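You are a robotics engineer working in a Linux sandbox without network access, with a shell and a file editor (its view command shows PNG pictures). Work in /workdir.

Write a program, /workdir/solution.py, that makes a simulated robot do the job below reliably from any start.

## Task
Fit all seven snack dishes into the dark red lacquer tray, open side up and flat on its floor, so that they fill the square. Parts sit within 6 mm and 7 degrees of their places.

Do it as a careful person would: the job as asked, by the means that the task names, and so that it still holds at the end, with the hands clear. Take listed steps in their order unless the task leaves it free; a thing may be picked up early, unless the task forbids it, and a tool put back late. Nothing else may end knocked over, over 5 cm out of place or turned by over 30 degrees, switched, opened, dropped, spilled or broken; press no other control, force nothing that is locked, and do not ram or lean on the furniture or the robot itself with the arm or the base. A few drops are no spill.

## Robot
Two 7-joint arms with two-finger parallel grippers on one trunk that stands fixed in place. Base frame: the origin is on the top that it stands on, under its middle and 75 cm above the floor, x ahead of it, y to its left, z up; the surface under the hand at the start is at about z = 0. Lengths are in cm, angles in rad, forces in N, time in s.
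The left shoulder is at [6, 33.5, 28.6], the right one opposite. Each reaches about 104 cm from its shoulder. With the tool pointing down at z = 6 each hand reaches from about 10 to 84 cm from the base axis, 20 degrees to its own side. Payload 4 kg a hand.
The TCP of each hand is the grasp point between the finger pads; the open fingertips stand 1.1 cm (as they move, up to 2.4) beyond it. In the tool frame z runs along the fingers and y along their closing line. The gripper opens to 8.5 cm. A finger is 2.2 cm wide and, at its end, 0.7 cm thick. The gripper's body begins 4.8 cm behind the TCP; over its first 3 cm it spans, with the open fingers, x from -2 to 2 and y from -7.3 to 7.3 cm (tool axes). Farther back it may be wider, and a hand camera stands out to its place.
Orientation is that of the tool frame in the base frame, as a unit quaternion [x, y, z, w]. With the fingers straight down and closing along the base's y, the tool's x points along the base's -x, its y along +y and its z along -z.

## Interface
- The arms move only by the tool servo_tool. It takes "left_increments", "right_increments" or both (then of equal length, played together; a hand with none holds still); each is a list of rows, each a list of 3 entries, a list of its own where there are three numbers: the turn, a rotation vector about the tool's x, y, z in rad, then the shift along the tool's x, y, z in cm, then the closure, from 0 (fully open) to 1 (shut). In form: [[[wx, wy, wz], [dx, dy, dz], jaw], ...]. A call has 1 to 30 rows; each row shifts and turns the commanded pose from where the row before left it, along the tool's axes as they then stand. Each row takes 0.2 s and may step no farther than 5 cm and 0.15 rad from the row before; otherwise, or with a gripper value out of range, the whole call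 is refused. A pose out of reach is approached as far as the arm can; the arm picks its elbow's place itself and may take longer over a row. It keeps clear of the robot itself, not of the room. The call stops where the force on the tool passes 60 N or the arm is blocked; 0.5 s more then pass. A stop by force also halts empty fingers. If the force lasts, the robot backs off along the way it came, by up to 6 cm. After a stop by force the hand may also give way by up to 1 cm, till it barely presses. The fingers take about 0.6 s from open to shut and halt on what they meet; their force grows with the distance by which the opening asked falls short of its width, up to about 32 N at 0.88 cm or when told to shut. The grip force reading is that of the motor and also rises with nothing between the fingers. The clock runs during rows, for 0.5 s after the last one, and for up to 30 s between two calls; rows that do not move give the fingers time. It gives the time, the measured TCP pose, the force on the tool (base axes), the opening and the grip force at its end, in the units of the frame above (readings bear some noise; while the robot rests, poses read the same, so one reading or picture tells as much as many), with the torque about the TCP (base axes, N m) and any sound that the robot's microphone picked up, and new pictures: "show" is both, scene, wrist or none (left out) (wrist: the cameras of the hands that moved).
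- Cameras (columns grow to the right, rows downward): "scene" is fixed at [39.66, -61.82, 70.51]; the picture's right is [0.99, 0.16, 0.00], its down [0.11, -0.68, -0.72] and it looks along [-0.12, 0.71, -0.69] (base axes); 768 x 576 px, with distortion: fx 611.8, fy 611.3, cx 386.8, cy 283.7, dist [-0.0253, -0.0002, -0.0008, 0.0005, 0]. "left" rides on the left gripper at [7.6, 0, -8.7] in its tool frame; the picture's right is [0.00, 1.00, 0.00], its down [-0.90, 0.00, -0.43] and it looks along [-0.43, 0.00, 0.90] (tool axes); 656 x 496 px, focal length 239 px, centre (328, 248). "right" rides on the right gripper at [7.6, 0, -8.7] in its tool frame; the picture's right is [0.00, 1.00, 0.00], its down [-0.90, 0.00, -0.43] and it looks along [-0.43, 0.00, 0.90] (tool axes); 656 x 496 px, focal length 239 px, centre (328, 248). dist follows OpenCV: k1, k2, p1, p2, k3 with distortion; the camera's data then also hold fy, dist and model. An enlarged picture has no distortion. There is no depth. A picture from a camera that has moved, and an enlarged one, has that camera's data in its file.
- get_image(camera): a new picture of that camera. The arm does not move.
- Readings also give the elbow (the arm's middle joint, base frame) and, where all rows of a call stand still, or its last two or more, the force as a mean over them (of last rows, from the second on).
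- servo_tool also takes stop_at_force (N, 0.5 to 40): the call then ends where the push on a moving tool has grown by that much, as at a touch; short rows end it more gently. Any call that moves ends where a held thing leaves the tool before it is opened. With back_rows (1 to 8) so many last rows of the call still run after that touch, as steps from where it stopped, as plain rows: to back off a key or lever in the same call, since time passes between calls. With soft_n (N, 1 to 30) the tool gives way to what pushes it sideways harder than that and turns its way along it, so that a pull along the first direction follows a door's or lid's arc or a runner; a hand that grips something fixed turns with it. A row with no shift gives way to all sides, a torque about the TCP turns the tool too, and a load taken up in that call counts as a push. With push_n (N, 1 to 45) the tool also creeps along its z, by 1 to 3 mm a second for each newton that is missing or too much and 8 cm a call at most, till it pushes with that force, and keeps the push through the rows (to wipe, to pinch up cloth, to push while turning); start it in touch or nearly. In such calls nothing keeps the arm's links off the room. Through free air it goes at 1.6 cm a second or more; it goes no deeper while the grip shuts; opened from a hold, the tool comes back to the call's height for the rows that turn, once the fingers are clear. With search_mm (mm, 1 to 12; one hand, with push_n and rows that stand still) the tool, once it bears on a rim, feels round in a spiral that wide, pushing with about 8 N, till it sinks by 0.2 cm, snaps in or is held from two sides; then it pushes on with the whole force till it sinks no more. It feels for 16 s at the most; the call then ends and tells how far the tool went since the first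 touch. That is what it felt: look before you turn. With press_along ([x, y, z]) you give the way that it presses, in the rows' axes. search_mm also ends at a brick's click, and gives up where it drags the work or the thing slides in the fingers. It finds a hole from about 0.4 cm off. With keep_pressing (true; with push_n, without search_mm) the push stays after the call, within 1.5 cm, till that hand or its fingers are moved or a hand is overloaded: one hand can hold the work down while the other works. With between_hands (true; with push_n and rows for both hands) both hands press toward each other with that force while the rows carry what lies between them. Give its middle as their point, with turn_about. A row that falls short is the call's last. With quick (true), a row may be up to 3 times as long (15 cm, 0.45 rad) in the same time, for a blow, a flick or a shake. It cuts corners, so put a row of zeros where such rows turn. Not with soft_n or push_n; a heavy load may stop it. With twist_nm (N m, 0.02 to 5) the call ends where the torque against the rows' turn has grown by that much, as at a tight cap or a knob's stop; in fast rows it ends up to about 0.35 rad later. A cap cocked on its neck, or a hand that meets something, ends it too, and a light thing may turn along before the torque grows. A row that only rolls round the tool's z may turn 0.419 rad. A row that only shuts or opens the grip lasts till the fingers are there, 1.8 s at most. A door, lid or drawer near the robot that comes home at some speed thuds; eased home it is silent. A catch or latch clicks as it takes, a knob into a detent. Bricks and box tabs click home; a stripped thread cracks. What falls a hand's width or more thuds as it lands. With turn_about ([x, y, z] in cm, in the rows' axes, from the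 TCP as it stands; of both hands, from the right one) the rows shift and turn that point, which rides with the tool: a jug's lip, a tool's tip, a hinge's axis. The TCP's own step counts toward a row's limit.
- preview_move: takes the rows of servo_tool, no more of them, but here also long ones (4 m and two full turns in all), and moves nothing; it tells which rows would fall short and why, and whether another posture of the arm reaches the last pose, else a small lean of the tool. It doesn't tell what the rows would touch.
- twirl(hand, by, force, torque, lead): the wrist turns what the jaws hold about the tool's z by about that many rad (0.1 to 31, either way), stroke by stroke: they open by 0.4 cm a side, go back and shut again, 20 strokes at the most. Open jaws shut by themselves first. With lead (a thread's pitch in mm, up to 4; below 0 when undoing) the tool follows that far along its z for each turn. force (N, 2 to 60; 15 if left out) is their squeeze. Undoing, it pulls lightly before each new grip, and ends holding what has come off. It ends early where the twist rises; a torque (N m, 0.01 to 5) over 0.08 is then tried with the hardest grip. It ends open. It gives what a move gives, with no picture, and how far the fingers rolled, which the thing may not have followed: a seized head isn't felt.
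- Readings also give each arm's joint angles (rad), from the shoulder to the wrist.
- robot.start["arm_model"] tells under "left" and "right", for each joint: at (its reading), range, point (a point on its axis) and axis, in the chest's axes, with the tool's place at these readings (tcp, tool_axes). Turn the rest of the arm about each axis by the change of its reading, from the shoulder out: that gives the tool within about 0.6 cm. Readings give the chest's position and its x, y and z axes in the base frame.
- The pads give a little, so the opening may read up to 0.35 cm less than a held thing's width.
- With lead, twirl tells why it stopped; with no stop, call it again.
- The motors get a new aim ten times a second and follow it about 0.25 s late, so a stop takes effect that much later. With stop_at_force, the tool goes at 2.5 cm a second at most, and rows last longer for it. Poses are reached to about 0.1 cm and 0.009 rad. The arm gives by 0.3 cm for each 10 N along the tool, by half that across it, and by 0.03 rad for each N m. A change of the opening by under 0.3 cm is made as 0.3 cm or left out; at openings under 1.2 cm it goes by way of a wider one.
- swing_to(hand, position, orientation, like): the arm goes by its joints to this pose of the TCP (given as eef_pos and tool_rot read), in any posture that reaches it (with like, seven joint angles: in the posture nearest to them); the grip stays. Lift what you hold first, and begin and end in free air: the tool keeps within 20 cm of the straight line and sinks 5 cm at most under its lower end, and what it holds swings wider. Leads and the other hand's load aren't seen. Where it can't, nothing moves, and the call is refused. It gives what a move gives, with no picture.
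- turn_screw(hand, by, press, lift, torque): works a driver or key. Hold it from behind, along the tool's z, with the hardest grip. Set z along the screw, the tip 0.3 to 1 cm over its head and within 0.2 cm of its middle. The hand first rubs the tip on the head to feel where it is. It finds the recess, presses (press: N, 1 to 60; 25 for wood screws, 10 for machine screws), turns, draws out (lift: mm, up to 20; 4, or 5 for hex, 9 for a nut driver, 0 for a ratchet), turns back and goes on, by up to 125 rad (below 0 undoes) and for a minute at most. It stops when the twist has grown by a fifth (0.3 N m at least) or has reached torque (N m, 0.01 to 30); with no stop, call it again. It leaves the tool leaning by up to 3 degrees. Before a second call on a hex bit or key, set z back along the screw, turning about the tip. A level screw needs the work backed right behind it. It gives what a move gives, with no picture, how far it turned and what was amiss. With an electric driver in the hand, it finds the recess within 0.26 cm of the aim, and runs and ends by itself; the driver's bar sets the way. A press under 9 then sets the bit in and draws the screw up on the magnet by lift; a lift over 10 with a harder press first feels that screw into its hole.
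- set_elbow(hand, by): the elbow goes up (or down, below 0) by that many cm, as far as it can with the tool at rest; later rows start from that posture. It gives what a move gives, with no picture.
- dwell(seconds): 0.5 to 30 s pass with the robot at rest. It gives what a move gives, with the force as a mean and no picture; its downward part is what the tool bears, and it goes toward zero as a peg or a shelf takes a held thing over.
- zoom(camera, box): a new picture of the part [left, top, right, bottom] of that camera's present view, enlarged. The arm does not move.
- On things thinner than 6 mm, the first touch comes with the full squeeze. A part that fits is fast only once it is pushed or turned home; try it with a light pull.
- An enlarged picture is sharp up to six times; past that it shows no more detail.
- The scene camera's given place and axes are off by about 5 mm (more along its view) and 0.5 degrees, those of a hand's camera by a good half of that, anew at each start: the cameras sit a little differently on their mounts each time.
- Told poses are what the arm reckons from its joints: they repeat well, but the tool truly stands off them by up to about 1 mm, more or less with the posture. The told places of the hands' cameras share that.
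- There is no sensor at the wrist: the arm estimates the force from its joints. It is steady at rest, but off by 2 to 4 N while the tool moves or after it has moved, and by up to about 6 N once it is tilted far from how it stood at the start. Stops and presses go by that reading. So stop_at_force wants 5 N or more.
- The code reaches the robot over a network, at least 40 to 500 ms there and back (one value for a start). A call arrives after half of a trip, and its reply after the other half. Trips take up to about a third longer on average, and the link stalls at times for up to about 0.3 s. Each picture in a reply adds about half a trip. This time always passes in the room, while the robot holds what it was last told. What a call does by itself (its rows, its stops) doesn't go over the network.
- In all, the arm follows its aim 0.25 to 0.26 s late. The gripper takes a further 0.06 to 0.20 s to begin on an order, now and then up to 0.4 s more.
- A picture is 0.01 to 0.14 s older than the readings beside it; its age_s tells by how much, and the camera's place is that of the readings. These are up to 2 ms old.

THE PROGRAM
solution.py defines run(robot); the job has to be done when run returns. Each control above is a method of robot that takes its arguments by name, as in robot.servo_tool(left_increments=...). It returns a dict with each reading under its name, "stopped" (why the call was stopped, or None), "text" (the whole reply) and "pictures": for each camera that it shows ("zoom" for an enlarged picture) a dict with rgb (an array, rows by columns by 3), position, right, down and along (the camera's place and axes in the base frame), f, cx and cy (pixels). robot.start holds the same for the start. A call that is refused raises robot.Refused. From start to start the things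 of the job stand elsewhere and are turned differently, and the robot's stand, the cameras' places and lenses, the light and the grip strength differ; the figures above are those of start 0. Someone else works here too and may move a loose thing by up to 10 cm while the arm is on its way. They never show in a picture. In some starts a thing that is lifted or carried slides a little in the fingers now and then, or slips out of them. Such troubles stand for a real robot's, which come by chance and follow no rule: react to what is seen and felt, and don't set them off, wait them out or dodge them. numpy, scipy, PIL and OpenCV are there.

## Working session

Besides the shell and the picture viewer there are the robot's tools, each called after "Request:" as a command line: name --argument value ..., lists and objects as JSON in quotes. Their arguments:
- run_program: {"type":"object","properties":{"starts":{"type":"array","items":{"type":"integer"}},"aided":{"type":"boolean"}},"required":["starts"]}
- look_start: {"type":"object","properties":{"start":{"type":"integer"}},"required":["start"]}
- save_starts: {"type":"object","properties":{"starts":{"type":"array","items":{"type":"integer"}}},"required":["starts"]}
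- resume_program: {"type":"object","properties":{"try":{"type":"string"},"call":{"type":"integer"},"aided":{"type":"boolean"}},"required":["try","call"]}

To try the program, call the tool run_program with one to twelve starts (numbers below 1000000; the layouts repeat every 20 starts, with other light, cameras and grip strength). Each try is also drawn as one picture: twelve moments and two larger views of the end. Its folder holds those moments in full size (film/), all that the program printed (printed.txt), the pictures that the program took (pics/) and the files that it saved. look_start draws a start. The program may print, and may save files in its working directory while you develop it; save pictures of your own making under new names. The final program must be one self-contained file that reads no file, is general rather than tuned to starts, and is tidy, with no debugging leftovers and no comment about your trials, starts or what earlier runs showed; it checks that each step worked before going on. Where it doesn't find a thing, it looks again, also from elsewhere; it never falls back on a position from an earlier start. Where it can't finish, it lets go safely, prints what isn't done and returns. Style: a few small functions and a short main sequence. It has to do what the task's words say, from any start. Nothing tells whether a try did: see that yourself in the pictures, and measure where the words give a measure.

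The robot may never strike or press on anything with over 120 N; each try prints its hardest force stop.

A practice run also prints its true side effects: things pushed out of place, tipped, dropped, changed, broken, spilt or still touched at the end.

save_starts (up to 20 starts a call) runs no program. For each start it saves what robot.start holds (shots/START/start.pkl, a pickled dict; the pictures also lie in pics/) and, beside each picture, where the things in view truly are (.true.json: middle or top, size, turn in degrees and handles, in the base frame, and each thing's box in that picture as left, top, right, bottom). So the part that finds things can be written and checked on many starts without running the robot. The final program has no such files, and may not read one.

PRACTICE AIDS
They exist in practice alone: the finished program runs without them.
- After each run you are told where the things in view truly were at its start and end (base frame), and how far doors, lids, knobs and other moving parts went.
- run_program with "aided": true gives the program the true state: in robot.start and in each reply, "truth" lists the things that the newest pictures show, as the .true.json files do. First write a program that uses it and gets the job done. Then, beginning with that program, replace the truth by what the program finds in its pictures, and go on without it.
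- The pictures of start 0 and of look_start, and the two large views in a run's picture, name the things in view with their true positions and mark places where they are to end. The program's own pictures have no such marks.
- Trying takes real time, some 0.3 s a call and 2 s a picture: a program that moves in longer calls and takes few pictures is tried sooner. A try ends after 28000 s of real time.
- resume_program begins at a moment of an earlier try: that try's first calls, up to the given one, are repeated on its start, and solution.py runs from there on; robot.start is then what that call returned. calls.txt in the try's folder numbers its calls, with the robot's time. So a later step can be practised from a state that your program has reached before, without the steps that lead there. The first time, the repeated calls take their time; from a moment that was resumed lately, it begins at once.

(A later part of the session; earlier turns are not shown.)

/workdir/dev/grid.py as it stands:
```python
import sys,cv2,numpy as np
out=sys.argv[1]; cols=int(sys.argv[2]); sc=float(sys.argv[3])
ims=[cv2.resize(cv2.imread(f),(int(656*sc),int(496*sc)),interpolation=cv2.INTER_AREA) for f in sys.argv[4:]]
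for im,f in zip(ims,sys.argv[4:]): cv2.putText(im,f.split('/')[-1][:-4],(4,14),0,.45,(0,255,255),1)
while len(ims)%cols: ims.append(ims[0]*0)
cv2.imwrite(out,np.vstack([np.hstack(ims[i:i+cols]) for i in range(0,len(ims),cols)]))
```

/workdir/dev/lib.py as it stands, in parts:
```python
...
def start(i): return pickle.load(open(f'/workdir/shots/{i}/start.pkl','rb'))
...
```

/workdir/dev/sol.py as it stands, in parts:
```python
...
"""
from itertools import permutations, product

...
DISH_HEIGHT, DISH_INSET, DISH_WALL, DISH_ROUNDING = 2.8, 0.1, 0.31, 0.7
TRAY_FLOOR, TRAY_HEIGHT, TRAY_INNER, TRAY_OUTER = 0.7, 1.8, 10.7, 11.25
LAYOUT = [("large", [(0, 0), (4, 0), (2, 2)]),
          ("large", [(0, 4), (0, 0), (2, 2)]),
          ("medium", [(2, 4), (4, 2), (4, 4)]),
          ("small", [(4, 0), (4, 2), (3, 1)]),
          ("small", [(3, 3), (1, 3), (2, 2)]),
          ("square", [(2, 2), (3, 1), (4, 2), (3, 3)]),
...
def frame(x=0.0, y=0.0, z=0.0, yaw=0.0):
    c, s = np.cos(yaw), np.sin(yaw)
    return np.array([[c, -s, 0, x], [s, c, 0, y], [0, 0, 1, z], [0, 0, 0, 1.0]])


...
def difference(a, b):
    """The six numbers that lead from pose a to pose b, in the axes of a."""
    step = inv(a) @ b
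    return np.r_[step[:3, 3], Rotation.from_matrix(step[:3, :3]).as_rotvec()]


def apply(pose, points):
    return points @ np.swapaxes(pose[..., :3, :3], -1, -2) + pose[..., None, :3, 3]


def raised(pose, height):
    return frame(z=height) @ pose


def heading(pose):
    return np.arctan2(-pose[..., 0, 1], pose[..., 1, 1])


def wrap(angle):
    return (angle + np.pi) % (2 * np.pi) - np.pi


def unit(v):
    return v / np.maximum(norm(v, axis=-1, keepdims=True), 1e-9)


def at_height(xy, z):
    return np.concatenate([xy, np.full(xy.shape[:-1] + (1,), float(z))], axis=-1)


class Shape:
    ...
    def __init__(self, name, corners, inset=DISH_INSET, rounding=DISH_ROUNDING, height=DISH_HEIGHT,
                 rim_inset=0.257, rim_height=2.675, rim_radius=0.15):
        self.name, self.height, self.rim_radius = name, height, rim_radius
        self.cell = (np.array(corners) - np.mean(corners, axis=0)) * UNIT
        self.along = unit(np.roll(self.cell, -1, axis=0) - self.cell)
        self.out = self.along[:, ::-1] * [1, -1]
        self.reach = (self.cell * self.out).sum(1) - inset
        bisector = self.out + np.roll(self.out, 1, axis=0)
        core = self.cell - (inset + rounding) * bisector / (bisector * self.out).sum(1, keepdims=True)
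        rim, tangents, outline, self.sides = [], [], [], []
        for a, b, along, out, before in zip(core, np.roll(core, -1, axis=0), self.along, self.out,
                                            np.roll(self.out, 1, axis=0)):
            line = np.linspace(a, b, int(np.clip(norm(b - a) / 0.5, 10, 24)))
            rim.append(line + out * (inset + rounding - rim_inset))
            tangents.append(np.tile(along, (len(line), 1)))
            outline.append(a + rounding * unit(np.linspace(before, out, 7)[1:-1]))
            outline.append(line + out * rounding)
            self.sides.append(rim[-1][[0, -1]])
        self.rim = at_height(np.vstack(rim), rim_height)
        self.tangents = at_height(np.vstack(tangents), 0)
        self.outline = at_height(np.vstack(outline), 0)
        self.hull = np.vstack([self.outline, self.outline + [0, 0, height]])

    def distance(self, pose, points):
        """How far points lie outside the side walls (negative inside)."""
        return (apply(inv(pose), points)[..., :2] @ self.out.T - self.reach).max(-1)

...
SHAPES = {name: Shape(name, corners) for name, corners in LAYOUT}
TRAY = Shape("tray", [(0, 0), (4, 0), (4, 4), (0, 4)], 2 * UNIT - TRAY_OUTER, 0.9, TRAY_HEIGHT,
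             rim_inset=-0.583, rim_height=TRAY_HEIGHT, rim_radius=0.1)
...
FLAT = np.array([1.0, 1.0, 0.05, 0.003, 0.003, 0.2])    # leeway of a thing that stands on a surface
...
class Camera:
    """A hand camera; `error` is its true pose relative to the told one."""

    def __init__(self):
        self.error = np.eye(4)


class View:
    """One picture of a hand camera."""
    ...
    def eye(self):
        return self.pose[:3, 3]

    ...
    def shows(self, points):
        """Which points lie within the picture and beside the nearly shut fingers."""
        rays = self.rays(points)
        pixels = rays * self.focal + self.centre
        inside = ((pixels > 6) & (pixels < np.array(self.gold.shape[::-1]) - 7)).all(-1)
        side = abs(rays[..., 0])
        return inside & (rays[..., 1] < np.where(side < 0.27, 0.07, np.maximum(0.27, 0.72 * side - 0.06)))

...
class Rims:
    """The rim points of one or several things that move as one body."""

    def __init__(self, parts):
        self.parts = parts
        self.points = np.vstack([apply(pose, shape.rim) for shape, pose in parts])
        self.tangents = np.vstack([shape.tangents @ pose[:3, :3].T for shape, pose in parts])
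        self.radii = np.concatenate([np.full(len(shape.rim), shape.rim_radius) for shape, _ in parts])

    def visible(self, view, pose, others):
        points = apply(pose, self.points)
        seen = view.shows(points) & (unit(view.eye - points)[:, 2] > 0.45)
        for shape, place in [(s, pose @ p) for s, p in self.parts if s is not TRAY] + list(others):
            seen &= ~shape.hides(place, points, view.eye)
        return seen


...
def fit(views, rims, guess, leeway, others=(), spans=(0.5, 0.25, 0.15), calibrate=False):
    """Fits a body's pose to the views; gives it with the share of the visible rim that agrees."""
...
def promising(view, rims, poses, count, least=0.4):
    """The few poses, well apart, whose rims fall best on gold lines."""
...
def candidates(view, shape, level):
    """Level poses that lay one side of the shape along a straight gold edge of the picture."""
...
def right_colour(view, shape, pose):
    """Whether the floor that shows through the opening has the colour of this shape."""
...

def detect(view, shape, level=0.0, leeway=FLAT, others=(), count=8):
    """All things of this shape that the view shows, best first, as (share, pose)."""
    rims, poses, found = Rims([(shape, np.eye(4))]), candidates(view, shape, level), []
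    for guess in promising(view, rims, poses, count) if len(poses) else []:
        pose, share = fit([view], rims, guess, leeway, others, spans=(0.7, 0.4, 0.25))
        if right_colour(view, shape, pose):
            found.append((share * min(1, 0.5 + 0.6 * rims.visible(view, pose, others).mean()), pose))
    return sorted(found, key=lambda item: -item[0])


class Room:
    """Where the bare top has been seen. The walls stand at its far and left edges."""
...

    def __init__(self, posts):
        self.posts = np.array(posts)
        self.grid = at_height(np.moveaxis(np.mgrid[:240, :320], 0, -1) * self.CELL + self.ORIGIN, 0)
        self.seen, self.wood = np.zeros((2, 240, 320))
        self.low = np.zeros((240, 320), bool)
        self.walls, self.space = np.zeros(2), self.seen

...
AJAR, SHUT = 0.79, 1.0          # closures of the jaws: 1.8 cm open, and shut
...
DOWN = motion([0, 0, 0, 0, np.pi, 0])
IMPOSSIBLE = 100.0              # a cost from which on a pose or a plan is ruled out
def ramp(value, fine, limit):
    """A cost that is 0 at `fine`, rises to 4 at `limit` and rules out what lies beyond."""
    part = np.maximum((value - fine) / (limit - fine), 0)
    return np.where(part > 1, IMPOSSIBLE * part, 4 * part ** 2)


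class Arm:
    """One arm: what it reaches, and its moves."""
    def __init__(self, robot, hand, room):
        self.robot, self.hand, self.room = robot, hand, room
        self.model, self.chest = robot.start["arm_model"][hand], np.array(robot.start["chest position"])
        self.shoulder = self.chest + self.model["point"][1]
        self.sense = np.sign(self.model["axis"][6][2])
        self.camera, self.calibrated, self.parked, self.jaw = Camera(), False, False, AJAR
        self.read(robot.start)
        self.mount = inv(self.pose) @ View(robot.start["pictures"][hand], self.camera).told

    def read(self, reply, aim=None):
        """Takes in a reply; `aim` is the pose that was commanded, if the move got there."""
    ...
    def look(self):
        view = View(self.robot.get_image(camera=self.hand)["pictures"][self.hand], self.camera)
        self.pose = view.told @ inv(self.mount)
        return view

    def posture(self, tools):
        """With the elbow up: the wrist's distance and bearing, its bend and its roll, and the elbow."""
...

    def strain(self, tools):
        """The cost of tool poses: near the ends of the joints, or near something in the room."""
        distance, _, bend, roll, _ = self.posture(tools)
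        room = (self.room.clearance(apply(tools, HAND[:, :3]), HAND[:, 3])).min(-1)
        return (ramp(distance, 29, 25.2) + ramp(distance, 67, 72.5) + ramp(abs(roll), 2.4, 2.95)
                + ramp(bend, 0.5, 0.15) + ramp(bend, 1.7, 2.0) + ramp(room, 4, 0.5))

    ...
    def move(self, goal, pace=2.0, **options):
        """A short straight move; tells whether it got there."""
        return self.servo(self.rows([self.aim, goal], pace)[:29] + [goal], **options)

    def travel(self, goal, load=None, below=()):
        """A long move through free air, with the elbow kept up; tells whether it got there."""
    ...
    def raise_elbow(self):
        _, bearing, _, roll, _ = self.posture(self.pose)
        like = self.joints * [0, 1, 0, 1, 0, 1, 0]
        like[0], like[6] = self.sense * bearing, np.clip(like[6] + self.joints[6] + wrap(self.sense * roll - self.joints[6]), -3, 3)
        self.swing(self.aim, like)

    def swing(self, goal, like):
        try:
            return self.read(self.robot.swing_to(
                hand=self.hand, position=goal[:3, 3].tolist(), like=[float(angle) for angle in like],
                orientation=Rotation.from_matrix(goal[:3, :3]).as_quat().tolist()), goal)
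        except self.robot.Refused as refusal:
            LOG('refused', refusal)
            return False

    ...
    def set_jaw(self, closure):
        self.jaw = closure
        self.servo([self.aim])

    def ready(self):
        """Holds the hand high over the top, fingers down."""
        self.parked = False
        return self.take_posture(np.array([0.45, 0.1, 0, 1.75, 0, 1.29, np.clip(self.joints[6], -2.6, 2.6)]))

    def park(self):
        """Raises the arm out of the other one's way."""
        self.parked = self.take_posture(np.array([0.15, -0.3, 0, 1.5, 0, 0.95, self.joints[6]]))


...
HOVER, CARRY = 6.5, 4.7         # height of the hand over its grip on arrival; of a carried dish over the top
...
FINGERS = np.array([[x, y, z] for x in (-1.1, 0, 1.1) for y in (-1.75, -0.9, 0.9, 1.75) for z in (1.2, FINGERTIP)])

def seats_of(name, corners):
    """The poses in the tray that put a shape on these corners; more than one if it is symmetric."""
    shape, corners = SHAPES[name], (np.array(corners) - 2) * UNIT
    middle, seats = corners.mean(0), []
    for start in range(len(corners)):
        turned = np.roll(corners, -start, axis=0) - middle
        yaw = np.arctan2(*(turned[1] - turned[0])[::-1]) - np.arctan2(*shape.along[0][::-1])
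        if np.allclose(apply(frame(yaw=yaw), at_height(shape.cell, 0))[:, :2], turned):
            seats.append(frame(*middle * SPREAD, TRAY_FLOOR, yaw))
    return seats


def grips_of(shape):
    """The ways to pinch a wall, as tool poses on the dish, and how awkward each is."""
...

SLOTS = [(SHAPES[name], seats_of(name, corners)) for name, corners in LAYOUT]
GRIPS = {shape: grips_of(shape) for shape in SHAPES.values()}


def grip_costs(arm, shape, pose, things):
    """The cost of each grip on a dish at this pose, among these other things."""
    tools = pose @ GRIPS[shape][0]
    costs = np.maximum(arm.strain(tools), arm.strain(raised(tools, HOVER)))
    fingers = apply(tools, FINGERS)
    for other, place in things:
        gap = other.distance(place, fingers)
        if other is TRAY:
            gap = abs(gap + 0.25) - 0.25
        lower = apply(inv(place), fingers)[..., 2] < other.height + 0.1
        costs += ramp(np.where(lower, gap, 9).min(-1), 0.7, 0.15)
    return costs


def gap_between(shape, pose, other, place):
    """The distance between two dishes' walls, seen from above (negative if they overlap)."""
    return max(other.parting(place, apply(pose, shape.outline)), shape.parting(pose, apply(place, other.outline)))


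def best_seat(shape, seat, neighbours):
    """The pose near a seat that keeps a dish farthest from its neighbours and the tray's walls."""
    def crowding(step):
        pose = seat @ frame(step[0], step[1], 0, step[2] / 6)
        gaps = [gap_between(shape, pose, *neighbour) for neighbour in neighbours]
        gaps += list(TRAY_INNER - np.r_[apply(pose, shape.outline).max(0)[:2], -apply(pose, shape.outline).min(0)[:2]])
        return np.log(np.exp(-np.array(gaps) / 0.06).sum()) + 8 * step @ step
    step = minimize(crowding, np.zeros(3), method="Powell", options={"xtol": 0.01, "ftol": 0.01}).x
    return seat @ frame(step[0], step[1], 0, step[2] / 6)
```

```bash
cd /workdir/src
python3 - <<'E'
import re
p='a_head.py'; s=open(p).read()
s=s.replace("from itertools import permutations, product","from collections import Counter, defaultdict, namedtuple\nfrom functools import lru_cache\nfrom itertools import product")
open(p,'w').write(s)

p='c_see.py'; s=open(p).read()
a=s.index("def detect(")
s=s[:a]+'''def detect(view, shape, level=0.0, leeway=FLAT, others=(), contents=()):
    """All things of this shape that the view shows, best first, as (share, pose)."""
    rims, poses, found = Rims([(shape, np.eye(4)), *contents]), candidates(view, shape, level), []
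    for guess in promising(view, rims, poses, 8) if len(poses) else []:
        pose, share = fit([view], rims, guess, leeway, others, spans=(0.7, 0.4, 0.25))
        if contents or right_colour(view, shape, pose):
            found.append((share * min(1, 0.5 + 0.6 * rims.visible(view, pose, others).mean()), pose))
    return sorted(found, key=lambda item: -item[0])
'''
s=s.replace('''    def __init__(self, parts):
        self.parts = parts
''','''    def __init__(self, parts):
        self.parts = parts
''')
open(p,'w').write(s)

p='b_geom.py'; s=open(p).read()
s=s.replace('''        self.hull = np.vstack([self.outline, self.outline + [0, 0, height]])
''','')
open(p,'w').write(s)

p='e_arm.py'; s=open(p).read()
s=s.replace('''        like[0], like[6] = self.sense * bearing, np.clip(like[6] + self.joints[6] + wrap(self.sense * roll - self.joints[6]), -3, 3)
''','''        like[0] = self.sense * bearing
        like[6] = np.clip(self.joints[6] + wrap(self.sense * roll - self.joints[6]), -3, 3)
        LOG('raise elbow', self.elbow, self.posture(self.pose)[4], self.joints, like)
''')
s=s.replace('''        except self.robot.Refused as refusal:
            LOG('refused', refusal)
''','''        except self.robot.Refused:
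''')
open(p,'w').write(s)

p='f_plan.py'; s=open(p).read()
a=s.index("SLOTS = ["); b=s.index("def gap_between")
s=s[:a]+'''GRIPS = {shape: grips_of(shape) for shape in SHAPES.values()}
SLOTS = [(SHAPES[name], seats_of(name, corners)) for name, corners in LAYOUT]


def reach_costs(arm, shape, pose):
    """What it costs an arm to come to each grip on a dish at this pose."""
    tools = pose @ GRIPS[shape][0]
    lean = np.arccos(np.clip(-tools[:, 2, 2], -1, 1))
    return np.maximum(arm.strain(tools), arm.strain(raised(tools, HOVER))) + ramp(lean, 0.4, 0.9)


def finger_costs(shape, pose, things):
    """How near the fingers come to other things at each grip on a dish at this pose."""
    fingers = apply(pose @ GRIPS[shape][0], FINGERS)
    costs = np.zeros(len(fingers))
    for other, place in things:
        gap = other.distance(place, fingers)
        if other is TRAY:
            gap = abs(gap + 0.25) - 0.25
        lower = apply(inv(place), fingers)[..., 2] < other.height + 0.1
        costs += ramp(np.where(lower, gap, 9).min(-1), 0.7, 0.15)
    return costs


def plan(arms, active, tray, placed, picks):
    """The cheapest order in which to fill the free slots, as (cost, steps).

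    `picks` gives, for each loose dish and arm, the costs of the grips where the dish lies now.
    """
    choices = []
    for slot, (shape, seats) in enumerate(SLOTS):
        for seat in seats if slot not in placed else ():
            hindrance = np.array([finger_costs(shape, seat, [(other, places[0])]) for other, places in SLOTS])
            for arm in arms:
                costs = reach_costs(arm, shape, tray @ seat)
                choices += [(dish, slot, seat, arm, costs + picks[dish][arm], hindrance)
                            for dish in picks if dish.shape is shape]

    @lru_cache(maxsize=None)
    def finish(dishes, filled, last_arm):
        best = (np.inf if dishes else 0.0, ())
        for dish, slot, seat, arm, costs, hindrance in choices:
            if dish in dishes and slot not in filled:
                costs = costs + hindrance[list(filled)].sum(0)
                rest, steps = finish(dishes - {dish}, filled | {slot}, arm)
                total = min(costs.min(), IMPOSSIBLE) + rest + 0.5 * (arm is not last_arm)
                if total < best[0]:
                    best = total, (Step(dish, arm, int(costs.argmin()), slot, seat, costs.min()), *steps)
        return best

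    return finish(frozenset(picks), frozenset(placed), active)


'''+s[b:]
s=s.replace('''

def seats_of''','''
Step = namedtuple("Step", "dish arm grip slot seat cost")


def seats_of''',1)
s+='''

def viewpoints(point, height):
    """Tool poses, all round, from which the hand camera looks down on a point."""
    return np.array([frame(*point[:2], height, yaw) @ DOWN @ frame(0.09 * height - 7)
                     for yaw in np.arange(12) * np.pi / 6])
'''
open(p,'w').write(s)
E
cat > g_table.py <<'E'


# ---------------------------------------------------------------- keeping track

SURE, LIKELY = 0.86, 0.7        # share of a rim that must agree: of a new find, of a thing in its known place


class Dish:
    """A dish that is not yet in its place."""

    def __init__(self, shape, pose):
        self.shape, self.pose, self.rims = shape, pose, Rims([(shape, np.eye(4))])

    def level(self):
        return self.pose[2, 2] > 0.999 and abs(self.pose[2, 3]) < 0.2


class Table:
    """What is known of the tray and the dishes. `placed` holds, by slot, poses in the tray."""

    def __init__(self):
        self.tray, self.loose, self.placed = None, [], {}
        self.cells = at_height(np.mgrid[-12:90:3, -54:84:3].reshape(2, -1).T, DISH_HEIGHT)
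        self.interest = np.exp(-(norm(self.cells - [35, 5, 0], axis=1) / 40) ** 2)

    def contents(self, tray=np.eye(4)):
        return [(SLOTS[slot][0], tray @ pose) for slot, pose in self.placed.items()]

    def things(self, but=None):
        loose = [(dish.shape, dish.pose) for dish in self.loose if dish is not but]
        return loose if self.tray is None else loose + [(TRAY, self.tray)] + self.contents(self.tray)

    def dishes(self, but=None):
        return [thing for thing in self.things(but) if thing[0] is not TRAY]

    def missing(self):
        return list((Counter(shape for shape, _ in SLOTS) - Counter(shape for shape, _ in self.dishes())).elements())

    def suspect(self, pose):
        """Makes the search look round this place first."""
        self.interest += 3 * np.exp(-(norm(self.cells - pose[:3, 3], axis=1) / 9) ** 2)

    def lose(self, dish):
        LOG('lose', dish.shape.name, dish.pose[:3, 3])
        self.loose.remove(dish)
        self.suspect(dish.pose)

    def track_tray(self, view, held=()):
        """Fits the tray with all that sits in it, seeking it anew if need be; tells whether it is seen."""
        rims, others = Rims([(TRAY, np.eye(4))] + self.contents()), [(d.shape, d.pose) for d in self.loose] + list(held)
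        if self.tray is not None:
            if rims.visible(view, self.tray, others).sum() < 25:
                return False
            pose, share = fit([view], rims, self.tray, FLAT, others)
            LOG('  tray', share, difference(self.tray, pose))
            if share > LIKELY:
                self.tray = pose
                return True
        found = detect(view, TRAY, others=others, contents=self.contents())
        LOG('  tray detect', [round(s, 2) for s, _ in found])
        if not found or found[0][0] < LIKELY:
            return False
        self.tray = found[0][1]
        return True

    def track(self, view, dish):
        """Refits a loose dish; tells whether it is still there, or None if the view cannot tell."""
        others = self.dishes(but=dish)
        shown = dish.rims.visible(view, dish.pose, others).mean()
        if shown < 0.3 or unit(view.eye - dish.pose[:3, 3])[2] < 0.72:
            return None
        pose, share = fit([view], dish.rims, dish.pose, FLAT, others)
        LOG('  track', dish.shape.name, shown, share, difference(dish.pose, pose))
        if share > LIKELY:
            dish.pose = pose
            return True
        return False if shown > 0.6 else None

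    def add(self, shape, pose):
        """Takes in a find, unless it is a dish that is known already."""
        if shape in self.missing() and all(norm((pose - place)[:3, 3]) > 2.5 for _, place in self.dishes()):
            LOG('  found', shape.name, pose[:3, 3], heading(pose))
            self.loose.append(Dish(shape, pose))

    def update(self, view):
        """Takes in all that a view with an empty hand shows; tells whether the tray is seen."""
        self.interest[view.shows(self.cells) & (unit(view.eye - self.cells)[:, 2] > 0.8)] *= 0.25
        seen = self.track_tray(view)
        for dish in list(self.loose):
            if self.track(view, dish) is False:
                self.lose(dish)
        for shape in dict.fromkeys(self.missing()):
            for share, pose in detect(view, shape):
                if share > SURE:
                    self.add(shape, pose)
        return seen

    def seated(self, view, slot):
        """Refits the dish in a slot; tells whether it lies flat on the tray's floor, close to its place."""
        shape, seats = SLOTS[slot]
        others = [(other, self.tray @ pose) for key, pose in self.placed.items() if key != slot
                  for other in [SLOTS[key][0]]]
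        pose, share = fit([view], Rims([(shape, np.eye(4))]), self.tray @ self.placed[slot], FLAT, others,
                          spans=(0.25, 0.15, 0.15))
        errors = np.array([difference(self.tray @ seat, pose) for seat in seats])
        error = errors[abs(errors[:, 5]).argmin()]
        LOG('  seated', slot, share, error)
        if share > LIKELY:
            self.placed[slot] = inv(self.tray) @ pose
        return share > LIKELY and norm(error[:2]) < 0.35 and abs(error[5]) < 0.07
E
cat > h_job.py <<'E'


# ---------------------------------------------------------------- the job

IN_HAND = np.array([0.5, 0.05, 0.3, 0.02, 0.1, 0.01])   # leeway of a pinched dish, in the tool's axes


class GiveUp(Exception):
    """The job cannot be finished."""


class Job:
    """The robot at work; one arm is out at a time."""

    def __init__(self, robot):
        self.room, self.table = Room(), Table()
        self.arms = [Arm(robot, hand, self.room) for hand in ("right", "left")]
        self.room.posts = np.array([(0, 0, 5.5)] + [(*arm.shoulder[:2], 4.8) for arm in self.arms])
        self.arm, self.penalties = self.arms[0], defaultdict(float)
        for arm in self.arms:
            view = View(robot.start["pictures"][arm.hand], arm.camera)
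            self.room.add(view)
            for share, pose in detect(view, TRAY, leeway=FLAT + [0, 0, 0.5, 0.01, 0.01, 0])[:1]:
                LOG('start tray', share, pose[:3, 3])
                if share > LIKELY:
                    self.table.tray = frame(*pose[:2, 3], 0, heading(pose))
            arm.set_jaw(AJAR)
        self.arms[1].park()
        self.arm.ready()

    def use(self, arm):
        """Brings this arm out and the other one back."""
        if arm is not self.arm:
            LOG('switch to', arm.hand)
            self.arm.rise()
            self.arm.park()
            self.arm = arm
            arm.ready()
        if not arm.calibrated and self.table.tray is not None:
            self.calibrate()

    def calibrate(self):
        """Finds how the camera sits on the hand, from three views of the tray."""
        arm, table = self.arm, self.table
        poses = viewpoints(table.tray[:3, 3], 16)
        strain = arm.strain(poses)
        first = (strain + np.roll(strain, -3) + np.roll(strain, -6)).argmin()
        views = []
        for pose in sorted(poses[[first, first - 9, first - 6]], key=lambda p: arm.twist(p)):
            arm.travel(pose)
            views.append(arm.look())
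        rims = Rims([(TRAY, np.eye(4))] + table.contents())
        pose, share = fit(views, rims, table.tray, FLAT, spans=(1.0, 0.6, 0.3, 0.15), calibrate=True)
        LOG('calibrate', arm.hand, share, pose[:3, 3], difference(np.eye(4), arm.camera.error))
        arm.calibrated = share > LIKELY
        if arm.calibrated:
            table.tray = pose
            for view in views:
                table.update(view)
        else:
            arm.camera.error, table.tray = np.eye(4), None

    def survey(self):
        view = self.arm.look()
        self.table.update(view)
        self.room.add(view, self.table.things())
        return view

    def search(self):
        """Looks from one place after another till the tray and all dishes are known."""
        table = self.table
        poses = np.vstack([viewpoints(point, 24)[::2] for point in product(range(5, 75, 10), range(-35, 75, 10))])
        for _ in range(20):
            self.use(self.arm)
            if table.tray is not None and not table.missing():
                return
            cells = apply(inv(poses), table.cells)
            covered = (abs(cells[..., 0] - 5) < 10) & (abs(cells[..., 1]) < 19)
            gain = covered @ (table.interest * (table.cells[:, :2] < self.room.walls).all(1))
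            scores = np.array([gain / gain.max() - 0.1 * arm.strain(poses) - (0.3 if arm is not self.arm else 0)
                               - 0.02 * abs(arm.twist(poses)) for arm in self.arms])
            arm, best = np.unravel_index(scores.argmax(), scores.shape)
            LOG('search', [s.name for s in table.missing()], arm, poses[best][:3, 3], heading(poses[best]))
            self.use(self.arms[arm])
            self.arm.travel(poses[best])
            self.survey()
        raise GiveUp("not found: " + ", ".join(shape.name for shape in table.missing() or [TRAY]))

    def next_step(self):
        """Plans the rest of the job; while the tray is empty, the pattern may lie four ways."""
        table = self.table
        picks = {dish: {arm: GRIPS[dish.shape][1] + reach_costs(arm, dish.shape, dish.pose)
                        + finger_costs(dish.shape, dish.pose, table.things(but=dish))
                        + self.penalties[arm, dish.shape] for arm in self.arms} for dish in table.loose}
        trays = [table.tray @ frame(yaw=turn * np.pi / 2) for turn in range(1 if table.placed else 4)]
        plans = [plan(self.arms, self.arm, tray, table.placed, picks) for tray in trays]
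        best = np.argmin([cost for cost, _ in plans])
        table.tray = trays[best]
        LOG('plan', [round(c, 1) for c, _ in plans], [(s.dish.shape.name, s.slot, s.arm.hand[0], round(s.cost, 1)) for s in plans[best][1]])
        return plans[best][1][0]

    def held(self, view, shape, guess):
        """The pose of the pinched dish in the tool's frame, or None if it is not seen there."""
        pose, share = fit([view], Rims([(shape, guess)]), self.arm.pose, IN_HAND, spans=(0.4, 0.25, 0.15))
        LOG('  held', share, difference(self.arm.pose, pose))
        return inv(self.arm.pose) @ pose @ guess if share > LIKELY else None

    def pick(self, dish, grip):
        """Pinches a dish and lifts it; gives its pose in the tool's frame, or None."""
        arm, table, planned = self.arm, self.table, dish.pose
        if not arm.travel(raised(dish.pose @ grip, HOVER)):
            return None
        self.survey()
        if dish not in table.loose or norm((dish.pose - planned)[:3, 3]) > 1:
            return None
        arm.move(dish.pose @ frame(z=2) @ grip)
        if not table.track(arm.look(), dish):
            table.lose(dish)
            return None
        arm.move(dish.pose @ frame(z=1.6) @ grip)
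        if not arm.move(dish.pose @ grip, pace=0.4, stop_at_force=8):
            return None
        arm.set_jaw(SHUT)
        LOG('gripped', arm.opening, difference(dish.pose @ grip, arm.pose))
        if not arm.holding():
            return None
        guess = inv(arm.pose) @ dish.pose
        table.loose.remove(dish)
        arm.move(raised(arm.aim, CARRY), pace=1.2)
        return self.held(arm.look(), dish.shape, guess)

    def place(self, step, held):
        """Carries the dish over its slot, lines it up, sets it down and lets go; tells whether that worked."""
        arm, table, shape = self.arm, self.table, step.dish.shape
        if not arm.travel(raised(table.tray @ step.seat, CARRY - TRAY_FLOOR) @ inv(held), (shape, held), table.dishes()):
            return False
        neighbours = [(other, table.placed.get(slot, seats[0])) for slot, (other, seats) in enumerate(SLOTS)
                      if slot != step.slot]
        seat = best_seat(shape, step.seat, neighbours)
        LOG('seat', difference(step.seat, seat))
        for _ in range(5):
            view = arm.look()
            held = self.held(view, shape, held)
            if held is None or not table.track_tray(view, [(shape, arm.pose @ held)]):
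                return False
            goal = table.tray @ seat @ frame(z=DISH_HEIGHT + 0.5)
            error = difference(goal, arm.pose @ held)
            LOG('line up', error)
            if norm(error[:2]) < 0.06 and abs(error[2]) < 0.3 and norm(error[3:]) < 0.015:
                break
            arm.move(goal @ inv(held), pace=1.0)
        arm.move(table.tray @ seat @ frame(z=-0.15) @ inv(held), pace=0.3, stop_at_force=6)
        LOG('down', difference(table.tray @ seat, arm.pose @ held))
        if (arm.pose @ held)[2, 3] > TRAY_FLOOR + 0.4:
            return False
        arm.set_jaw(AJAR)
        table.placed[step.slot] = inv(table.tray) @ arm.pose @ held
        table.placed[step.slot] = seat
        arm.move(raised(arm.aim, HOVER), pace=1.5)
        return table.seated(self.survey(), step.slot)

    def transfer(self, step):
        LOG('transfer', step.dish.shape.name, step.slot, step.arm.hand, step.grip, step.cost)
        self.use(step.arm)
        held = self.pick(step.dish, inv(np.eye(4)) @ GRIPS[step.dish.shape][0][step.grip])
        if held is None or not self.place(step, held):
            raise GiveUp("transfer failed")


def run(robot):
    robot = WRAP(robot)  # LOG(
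    job = Job(robot)
    try:
        while len(job.table.placed) < len(SLOTS):
            job.search()
            job.transfer(job.next_step())
    except GiveUp as reason:
        print("Not done:", reason)
    job.arm.rise()
E
python3 - <<'E'
p='/workdir/src/d_room.py'; s=open(p).read()
s=s.replace('''    def __init__(self, posts):
        self.posts = np.array(posts)
''','''    def __init__(self):
        self.posts = np.zeros((0, 3))
''')
open(p,'w').write(s)
p='/workdir/src/e_arm.py'; s=open(p).read()
s=s.replace('''    def strain(self, tools):''','''    def twist(self, tools):
        """How far the wrist has to roll to come to these tool poses."""
        return abs(self.posture(tools)[3] - self.sense * self.joints[6])

    def strain(self, tools):''')
s=s.replace('''    def ready(self):''','''    def holding(self):
        return self.jaw == SHUT and 0.18 < self.opening < 0.7

    def rise(self):
        self.move(raised(self.aim, max(21 - self.aim[2, 3], 0)), pace=3.0)

    def ready(self):''')
s=s.replace("        self.parked = False\n","").replace("self.parked = self.take_posture","return self.take_posture").replace("self.camera, self.calibrated, self.parked, self.jaw = Camera(), False, False, AJAR","self.camera, self.calibrated, self.jaw = Camera(), False, AJAR")
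open(p,'w').write(s)
E
cat > /workdir/dev/devtail.py <<'E'


import pickle as _pickle, time as _time
_F = []
_N = [0, 0.0]
def _fmt(a):
    if isinstance(a, np.ndarray): return np.array2string(a, precision=3, suppress_small=True, max_line_width=250)
    if isinstance(a, (float, np.floating)): return '%.3f' % a
    return str(a).replace('np.float64', '')
def LOG(*a):
    if not _F: _F.append(open('log.txt', 'w'))
    _F[0].write('%d|%.0f ' % tuple(_N) + ' '.join(map(_fmt, a)) + '\n'); _F[0].flush()
class WRAP:
    def __init__(s, r): s.r, s.start, s.Refused, s.rec = r, r.start, r.Refused, open('rec.pkl', 'wb'); s.keep('start', {}, r.start)
    def keep(s, name, kw, o):
        o = dict(o)
        if 'pictures' in o: o['pictures'] = {k: {a: b for a, b in p.items() if a != 'rgb'} for k, p in o['pictures'].items()}
        _pickle.dump((name, kw, o), s.rec); s.rec.flush()
    def __getattr__(s, name):
        def call(**kw):
            _N[0] += 1
            try: o = getattr(s.r, name)(**kw)
            except s.Refused as e:
                LOG('REFUSED', name, e); s.keep(name, kw, {'refused': str(e)}); raise
            _N[1] = o.get('time', _N[1]); s.keep(name, kw, o)
            if o.get('stopped'): LOG('STOPPED', name, o['stopped'])
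            if 'sound' in o or 'heard' in o.get('text', ''): LOG('SOUND', o.get('sound'))
            return o
        return call
E
cat > /workdir/dev/build.sh <<'E'
#!/bin/bash
# dev/sol.py: with logging; dev/final.py: without
cd /workdir/src; cat [a-z]_*.py ../dev/devtail.py > ../dev/sol.py; cat [a-z]_*.py | grep -v 'LOG(' > ../dev/final.py
E
cd /workdir; dev/build.sh; cp dev/sol.py solution.py; python3 -c "import solution"
```

```text
(no output)
```

Request:
run_program --starts '[0]' --aided true

```text
start 0: the program ran to its end; ended at 74 s after 43 calls; force stops 0; side effects: none; picture: runs/006_start0/film.png
truly, at the start (base frame, cm): lacquer tray middle [29.1, -4.3, 0.9], turned -88.0 degrees; large triangular dish middle [40.6, 15.1, 1.4], turned 9.0 degrees; large triangular dish middle [47.3, 34.0, 1.4], turned 155.0 degrees; small triangular dish middle [11.4, -15.5, 1.4], turned -21.0 degrees; square dish middle [31.8, -23.3, 1.4], turned 134.0 degrees; small triangular dish middle [57.3, -14.0, 1.4], turned -105.0 degrees; slanted dish middle [60.2, 7.1, 1.4], turned 106.0 degrees; medium triangular dish middle [47.1, -8.8, 1.4], turned -85.0 degrees; red hot pot middle [35.7, -40.5, 3.2], turned 0.0 degrees
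truly, at the end (base frame, cm): lacquer tray middle [29.1, -4.3, 0.9], turned -88.0 degrees; large triangular dish middle [40.6, 15.1, 1.4], turned 9.0 degrees; large triangular dish middle [47.3, 34.0, 1.4], turned 155.0 degrees; small triangular dish middle [11.4, -15.5, 1.4], turned -21.0 degrees; square dish middle [31.8, -23.3, 1.4], turned 134.0 degrees; small triangular dish middle [57.3, -14.0, 1.4], turned -105.0 degrees; slanted dish middle [60.2, 7.1, 1.4], turned 106.0 degrees; medium triangular dish middle [45.5, -9.5, 1.4], turned -81.0 degrees; red hot pot middle [35.7, -40.5, 3.2], turned 0.0 degrees
Not done: transfer failed
```

```bash
cd /workdir/runs/006_start0; cat log.txt; tail -8 calls.txt | cut -c1-300; ls pics
```

```text
0|0 start tray 0.894 [29.648 -3.946 -0.2  ]
1|1 start tray 0.601 [29.2   -4.51   0.333]
9|17 raise elbow [  8.  -15.   66.6] [ 14.479 -19.51   67.36 ] [ 1.496  0.436  0.656  1.911 -0.332  0.902 -1.723] [ 1.025  0.436  0.     1.911 -0.     0.902 -2.073]
11|19 calibrate right 1.000 [29.07  -4.242 -0.004] [-0.203 -0.071 -0.525  0.008 -0.003 -0.002]
11|19   tray 1.000 [ 0.011 -0.004  0.015 -0.    -0.     0.   ]
11|19   found medium [45.999 -8.803  0.005] -0.681
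11|19   found small [ 11.209 -16.06   -0.002] 2.803
11|19   tray 1.000 [-0.012  0.028 -0.013 -0.     0.    -0.   ]
11|19   track medium 0.373 0.000 [ 0.003 -0.023  0.     0.    -0.    -0.006]
11|19   found square [ 31.847 -23.232   0.01 ] 1.571
11|19   tray 1.000 [-0.005 -0.032 -0.012  0.    -0.    -0.002]
11|19   track medium 0.353 1.000 [ 0.018 -0.024  0.     0.    -0.    -0.009]
11|19   track small 1.000 1.000 [-0.016  0.071 -0.006 -0.     0.    -0.026]
11|19   found large [40.87  13.544 -0.02 ] 1.723
11|19 search ['large', 'small', 'slanted'] 0 [42.58  10.808 24.   ] -2.094
12|24 raise elbow [ 27.59 -17.1   60.99] [ 22.4   -13.438  61.739] [ 0.658  0.696 -0.445  1.15   0.284  1.356 -0.15 ] [ 0.885  0.696 -0.     1.15   0.     1.356  0.035]
15|27   tray 0.355 [ 0.018 -0.029 -0.    -0.    -0.    -0.   ]
15|27   tray detect [(0.27), (0.27), (0.27), (0.27), (0.27), (0.27), (0.27), (0.27)]
15|27   track medium 0.569 1.000 [-0.074  0.245  0.005 -0.    -0.    -0.002]
15|27   track large 1.000 1.000 [ 0.028 -0.019  0.015  0.     0.     0.002]
15|27   found small [ 56.403 -13.722   0.003] 1.325
15|27   found slanted [60.269  7.219 -0.004] 1.864
15|27 search ['large'] 0 [10.16 15.   24.  ] 3.142
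17|30   tray 0.878 [-0.008  0.02   0.011  0.     0.001  0.001]
17|30 search ['large'] 0 [ 52.58  -10.808  24.   ] 2.094
18|34 raise elbow [ 23.21 -18.19  64.  ] [ 25.565 -23.939  64.595] [ 0.737  0.562  0.497  1.36  -0.265  1.281 -1.278] [ 0.455  0.562  0.     1.36  -0.     1.281 -1.505]
20|36   tray 0.896 [-0.136  0.017 -0.004 -0.     0.     0.002]
20|36   track medium 0.804 1.000 [ 0.123 -0.222  0.008 -0.     0.    -0.   ]
20|36   track square 1.000 1.000 [-0.054  0.009  0.004  0.     0.    -0.013]
20|36   track small 1.000 1.000 [-0.03  -0.252 -0.003  0.     0.    -0.011]
20|36   track slanted 1.000 1.000 [-0.129  0.047 -0.001 -0.     0.    -0.009]
20|36 search ['large'] 0 [  2.58  -19.192  24.   ] -2.094
21|40 raise elbow [ -5.59 -45.18  67.2 ] [  6.197 -46.831  68.52 ] [ 0.771 -0.405 -0.485  2.335 -0.201  1.178 -0.23 ] [ 1.587 -0.405 -0.     2.335 -0.     1.178 -0.672]
24|44   tray 1.000 [ 0.146 -0.047  0.     0.    -0.    -0.   ]
24|44   track small 1.000 1.000 [ 0.068 -0.067 -0.009 -0.    -0.    -0.002]
24|44   track square 1.000 1.000 [ 0.028 -0.051 -0.001 -0.     0.001  0.004]
24|44 search ['large'] 0 [ 22.58  -30.808  24.   ] 2.094
25|48 raise elbow [ -2.8  -42.92  68.51] [ -4.943 -36.239  69.147] [ 0.805 -0.326  0.415  2.327  0.138  1.122 -1.386] [ 0.244 -0.326  0.     2.327  0.     1.122 -1.157]
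28|52   tray 0.870 [-0.093 -0.003  0.003 -0.    -0.    -0.001]
28|52   track square 1.000 1.000 [-0.065  0.098  0.006  0.    -0.    -0.002]
28|52 search ['large'] 0 [30.16 25.   24.  ] 3.142
29|56 raise elbow [23.29 -5.62 55.38] [18.193 -3.921 55.915] [ 1.026  0.887 -0.449  0.757  0.339  1.553 -1.33 ] [ 1.179  0.887 -0.     0.757  0.     1.553 -1.179]
32|59   tray 0.845 [ 0.103  0.012  0.033  0.001  0.001 -0.001]
32|59   track large 0.957 1.000 [-0.054  0.018  0.001  0.     0.    -0.001]
32|59   found large [48.07  35.43  -0.016] -2.013
32|59 plan [(6.5), (6.7), (7.0), (6.5)] [('medium', 2, 'r', (0.7)), ('small', 4, 'r', (0.5)), ('slanted', 6, 'r', (0.8)), ('large', 0, 'l', (1.4)), ('large', 1, 'l', (1.0)), ('square', 5, 'l', (1.1)), ('small', 3, 'l', (0.5))]
32|59 transfer medium 2 right 0 0.705
33|63 raise elbow [ 29.3  -26.69  63.1 ] [ 25.316 -21.017  63.825] [ 0.288  0.616 -0.405  1.784  0.323  0.808  0.812] [ 0.574  0.616 -0.     1.784  0.     0.808  1.086]
35|65   tray 1.000 [-0.032  0.034 -0.037  0.001 -0.002  0.003]
35|65   track medium 0.627 1.000 [-0.036 -0.044 -0.019 -0.     0.     0.003]
35|65   track small 0.788 1.000 [ 0.027  0.192  0.01  -0.     0.    -0.01 ]
37|66   track medium 0.588 1.000 [ 0.024 -0.03  -0.023 -0.     0.    -0.001]
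40|70 gripped 0.360 [ 0.021  0.033 -0.092 -0.006 -0.     0.003]
41|72 STOPPED servo_tool stopped in row 5 (right hand): the held thing left the tool; the commanded pose is now the measured one
42|72   held 0.000 [ 0.  0.  0.  0. -0. -0.]
36 66.3 s servo_tool
37 66.5 s get_image
38 67.5 s servo_tool
39 69.3 s servo_tool
40 70.5 s servo_tool
41 72.1 s servo_tool
42 72.2 s get_image
43 74.1 s servo_tool
000_left.json
000_left.png
000_right.json
000_right.png
000_scene.json
000_scene.png
007_right.json
007_right.png
010_right.json
010_right.png
014_right.json
014_right.png
019_right.json
019_right.png
021_right.json
021_right.png
025_right.json
025_right.png
030_right.json
030_right.png
035_right.json
035_right.png
040_right.json
040_right.png
044_right.json
044_right.png
046_right.json
046_right.png
052_right.json
052_right.png
```

```bash
cd /workdir/runs/006_start0; python3 ../../dev/grid.py /workdir/dev/m.png 3 1 pics/044_right.png pics/046_right.png pics/052_right.png; cat > /workdir/dev/rec.py <<'E'
import pickle,sys,numpy as np
def load(d):
    out=[]; f=open(d+'/rec.pkl','rb')
    while True:
        try: out.append(pickle.load(f))
        except EOFError: return out
if __name__=='__main__':
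    R=load(sys.argv[1])
    for i in map(int,sys.argv[2:]):
        n,kw,o=R[i]; print('---',i,n,{k:(len(v) if 'incr' in k else v) for k,v in kw.items()}); print(o.get('text','')[:1500])
        if 'truth' in o: print([(t['name'][:6],t['centre'],t['yaw'],t['tilt']) for t in o['truth']])
E
python3 /workdir/dev/rec.py . 39 40 41 42
```

```text
--- 39 servo_tool {'right_increments': 6, 'stop_at_force': 8}
time: 69.3
left_eef_pos: [48.24, 26.5, 63.2]
left_tool_rot: [-0.115, 0.872, -0.13, 0.458]
left_force: [-0.5, 1.9, 1.2]
left_ft_torque: [-0.19, 0.04, -0.16]
left_opening: 1.85
left_gripper_force: 0.1
left_joint angles: [0.178, -0.302, 0.012, 1.503, 0.023, 0.949, 2.712]
left_elbow: [-6.21, 35.69, 68.79]
right_eef_pos: [43.82, -9.09, 3.91]
right_tool_rot: [0.674, 0.739, -0.001, -0.001]
right_force: [-3.7, -1.5, 2.5]
right_ft_torque: [0.28, -0.47, 0.21]
right_opening: 1.81
right_gripper_force: 0.1
right_joint angles: [0.541, 0.698, -0.03, 1.843, 0.031, 0.6, 1.073]
right_elbow: [29.5, -19.5, 60.81]
right joints allow a turn about the tool's z of: [5.236, -2.967]
chest position: [-0.01, 0.02, 28.58]
chest axes: [[1.0, 0.0, 0.0], [0.0, 1.0, 0.0], [0.0, 0.0, 1.0]]
[('lacque', [29.1, -4.3, 0.9], -88.0, 0), ('large ', [40.6, 15.1, 1.4], 9.0, 0), ('large ', [47.3, 34.0, 1.4], 155.0, 0), ('small ', [11.4, -15.5, 1.4], -21.0, 0), ('square', [31.8, -23.3, 1.4], 134.0, 0), ('small ', [57.3, -14.0, 1.4], -105.0, 0), ('slante', [60.2, 7.1, 1.4], 106.0, 0), ('medium', [47.1, -8.8, 1.4], -85.0, 0), ('red ho', [35.7, -40.5, 3.2], 0.0, 0)]
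--- 40 servo_tool {'right_increments': 1}
time: 70.5
left_eef_pos: [48.24, 26.5, 63.2]
left_tool_rot: [-0.115, 0.872, -0.129, 0.458]
left_force: [-0.5, 1.6, 0.9]
left_mean force: [-0.52, 1.61, 1.08]
left_ft_torque: [-0.18, 0.0, -0.12]
left_opening: 1.85
left_gripper_force: 0.1
left_joint angles: [0.178, -0.302, 0.012, 1.503, 0.023, 0.949, 2.712]
left_elbow: [-6.21, 35.69, 68.79]
right_eef_pos: [43.84, -9.08, 4.02]
right_tool_rot: [0.674, 0.739, 0.002, 0.002]
right_force: [-3.9, -1.6, 3.4]
right_mean force: [-3.9, -1.64, 3.09]
right_ft_torque: [0.34, -0.54, 0.06]
right_opening: 0.36
right_gripper_force: 27.9
right_joint angles: [0.545, 0.695, -0.026, 1.847, 0.033, 0.595, 1.072]
right_elbow: [29.3, -19.51, 60.92]
right joints allow a turn about the tool's z of: [5.236, -2.967]
chest position: [-0.01, 0.02, 28.58]
chest axes: [[1.0, 0.0, 0.0], [0.0, 1.0, 0.0], [0.0, 0.0, 1.0]]
[('lacque', [29.1, -4.3, 0.9], -88.0, 0), ('large ', [40.6, 15.1, 1.4], 9.0, 0), ('large ', [47.3, 34.0, 1.4], 155.0, 0), ('small ', [11.4, -15.5, 1.4], -21.0, 0), ('square', [31.8, -23.3, 1.4], 134.0, 0), ('small ', [57.3, -14.0, 1.4], -105.0, 0), ('slante', [60.2, 7.1, 1.4], 106.0, 0), ('medium', [47.0, -8.8, 1.4], -85.0, 1), ('red ho', [35.7, -40.5, 3.2], 0.0, 0)]
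--- 41 servo_tool {'right_increments': 5}
time: 72.1
left_eef_pos: [48.24, 26.5, 63.2]
left_tool_rot: [-0.115, 0.872, -0.13, 0.458]
left_force: [-0.4, 1.6, 1.0]
left_ft_torque: [-0.18, 0.02, -0.12]
left_opening: 1.85
left_gripper_force: 0.1
left_joint angles: [0.178, -0.302, 0.012, 1.503, 0.023, 0.949, 2.712]
left_elbow: [-6.21, 35.69, 68.79]
right_eef_pos: [43.81, -9.16, 8.63]
right_tool_rot: [0.674, 0.739, -0.001, -0.001]
right_force: [-1.2, 1.1, 0.7]
right_ft_torque: [0.01, -0.07, -0.21]
right_opening: 0.0
right_gripper_force: 25.9
right_joint angles: [0.532, 0.607, -0.04, 1.813, 0.033, 0.723, 1.073]
right_elbow: [26.9, -21.29, 63.21]
right joints allow a turn about the tool's z of: [5.236, -2.967]
chest position: [-0.01, 0.02, 28.58]
chest axes: [[1.0, 0.0, 0.0], [0.0, 1.0, 0.0], [0.0, 0.0, 1.0]]
stopped in row 5 (right hand): the held thing left the tool; the commanded pose is now the measured one
[('lacque', [29.1, -4.3, 0.9], -88.0, 0), ('large ', [40.6, 15.1, 1.4], 9.0, 0), ('large ', [47.3, 34.0, 1.4], 155.0, 0), ('small ', [11.4, -15.5, 1.4], -21.0, 0), ('square', [31.8, -23.3, 1.4], 134.0, 0), ('small ', [57.3, -14.0, 1.4], -105.0, 0), ('slante', [60.2, 7.1, 1.4], 106.0, 0), ('medium', [45.5, -9.5, 1.4], -81.0, 0), ('red ho', [35.7, -40.5, 3.2], 0.0, 0)]
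--- 42 get_image {'camera': 'right'}
taken
[('lacque', [29.1, -4.3, 0.9], -88.0, 0), ('large ', [40.6, 15.1, 1.4], 9.0, 0), ('large ', [47.3, 34.0, 1.4], 155.0, 0), ('small ', [11.4, -15.5, 1.4], -21.0, 0), ('square', [31.8, -23.3, 1.4], 134.0, 0), ('small ', [57.3, -14.0, 1.4], -105.0, 0), ('slante', [60.2, 7.1, 1.4], 106.0, 0), ('medium', [45.5, -9.5, 1.4], -81.0, 0), ('red ho', [35.7, -40.5, 3.2], 0.0, 0)]
```

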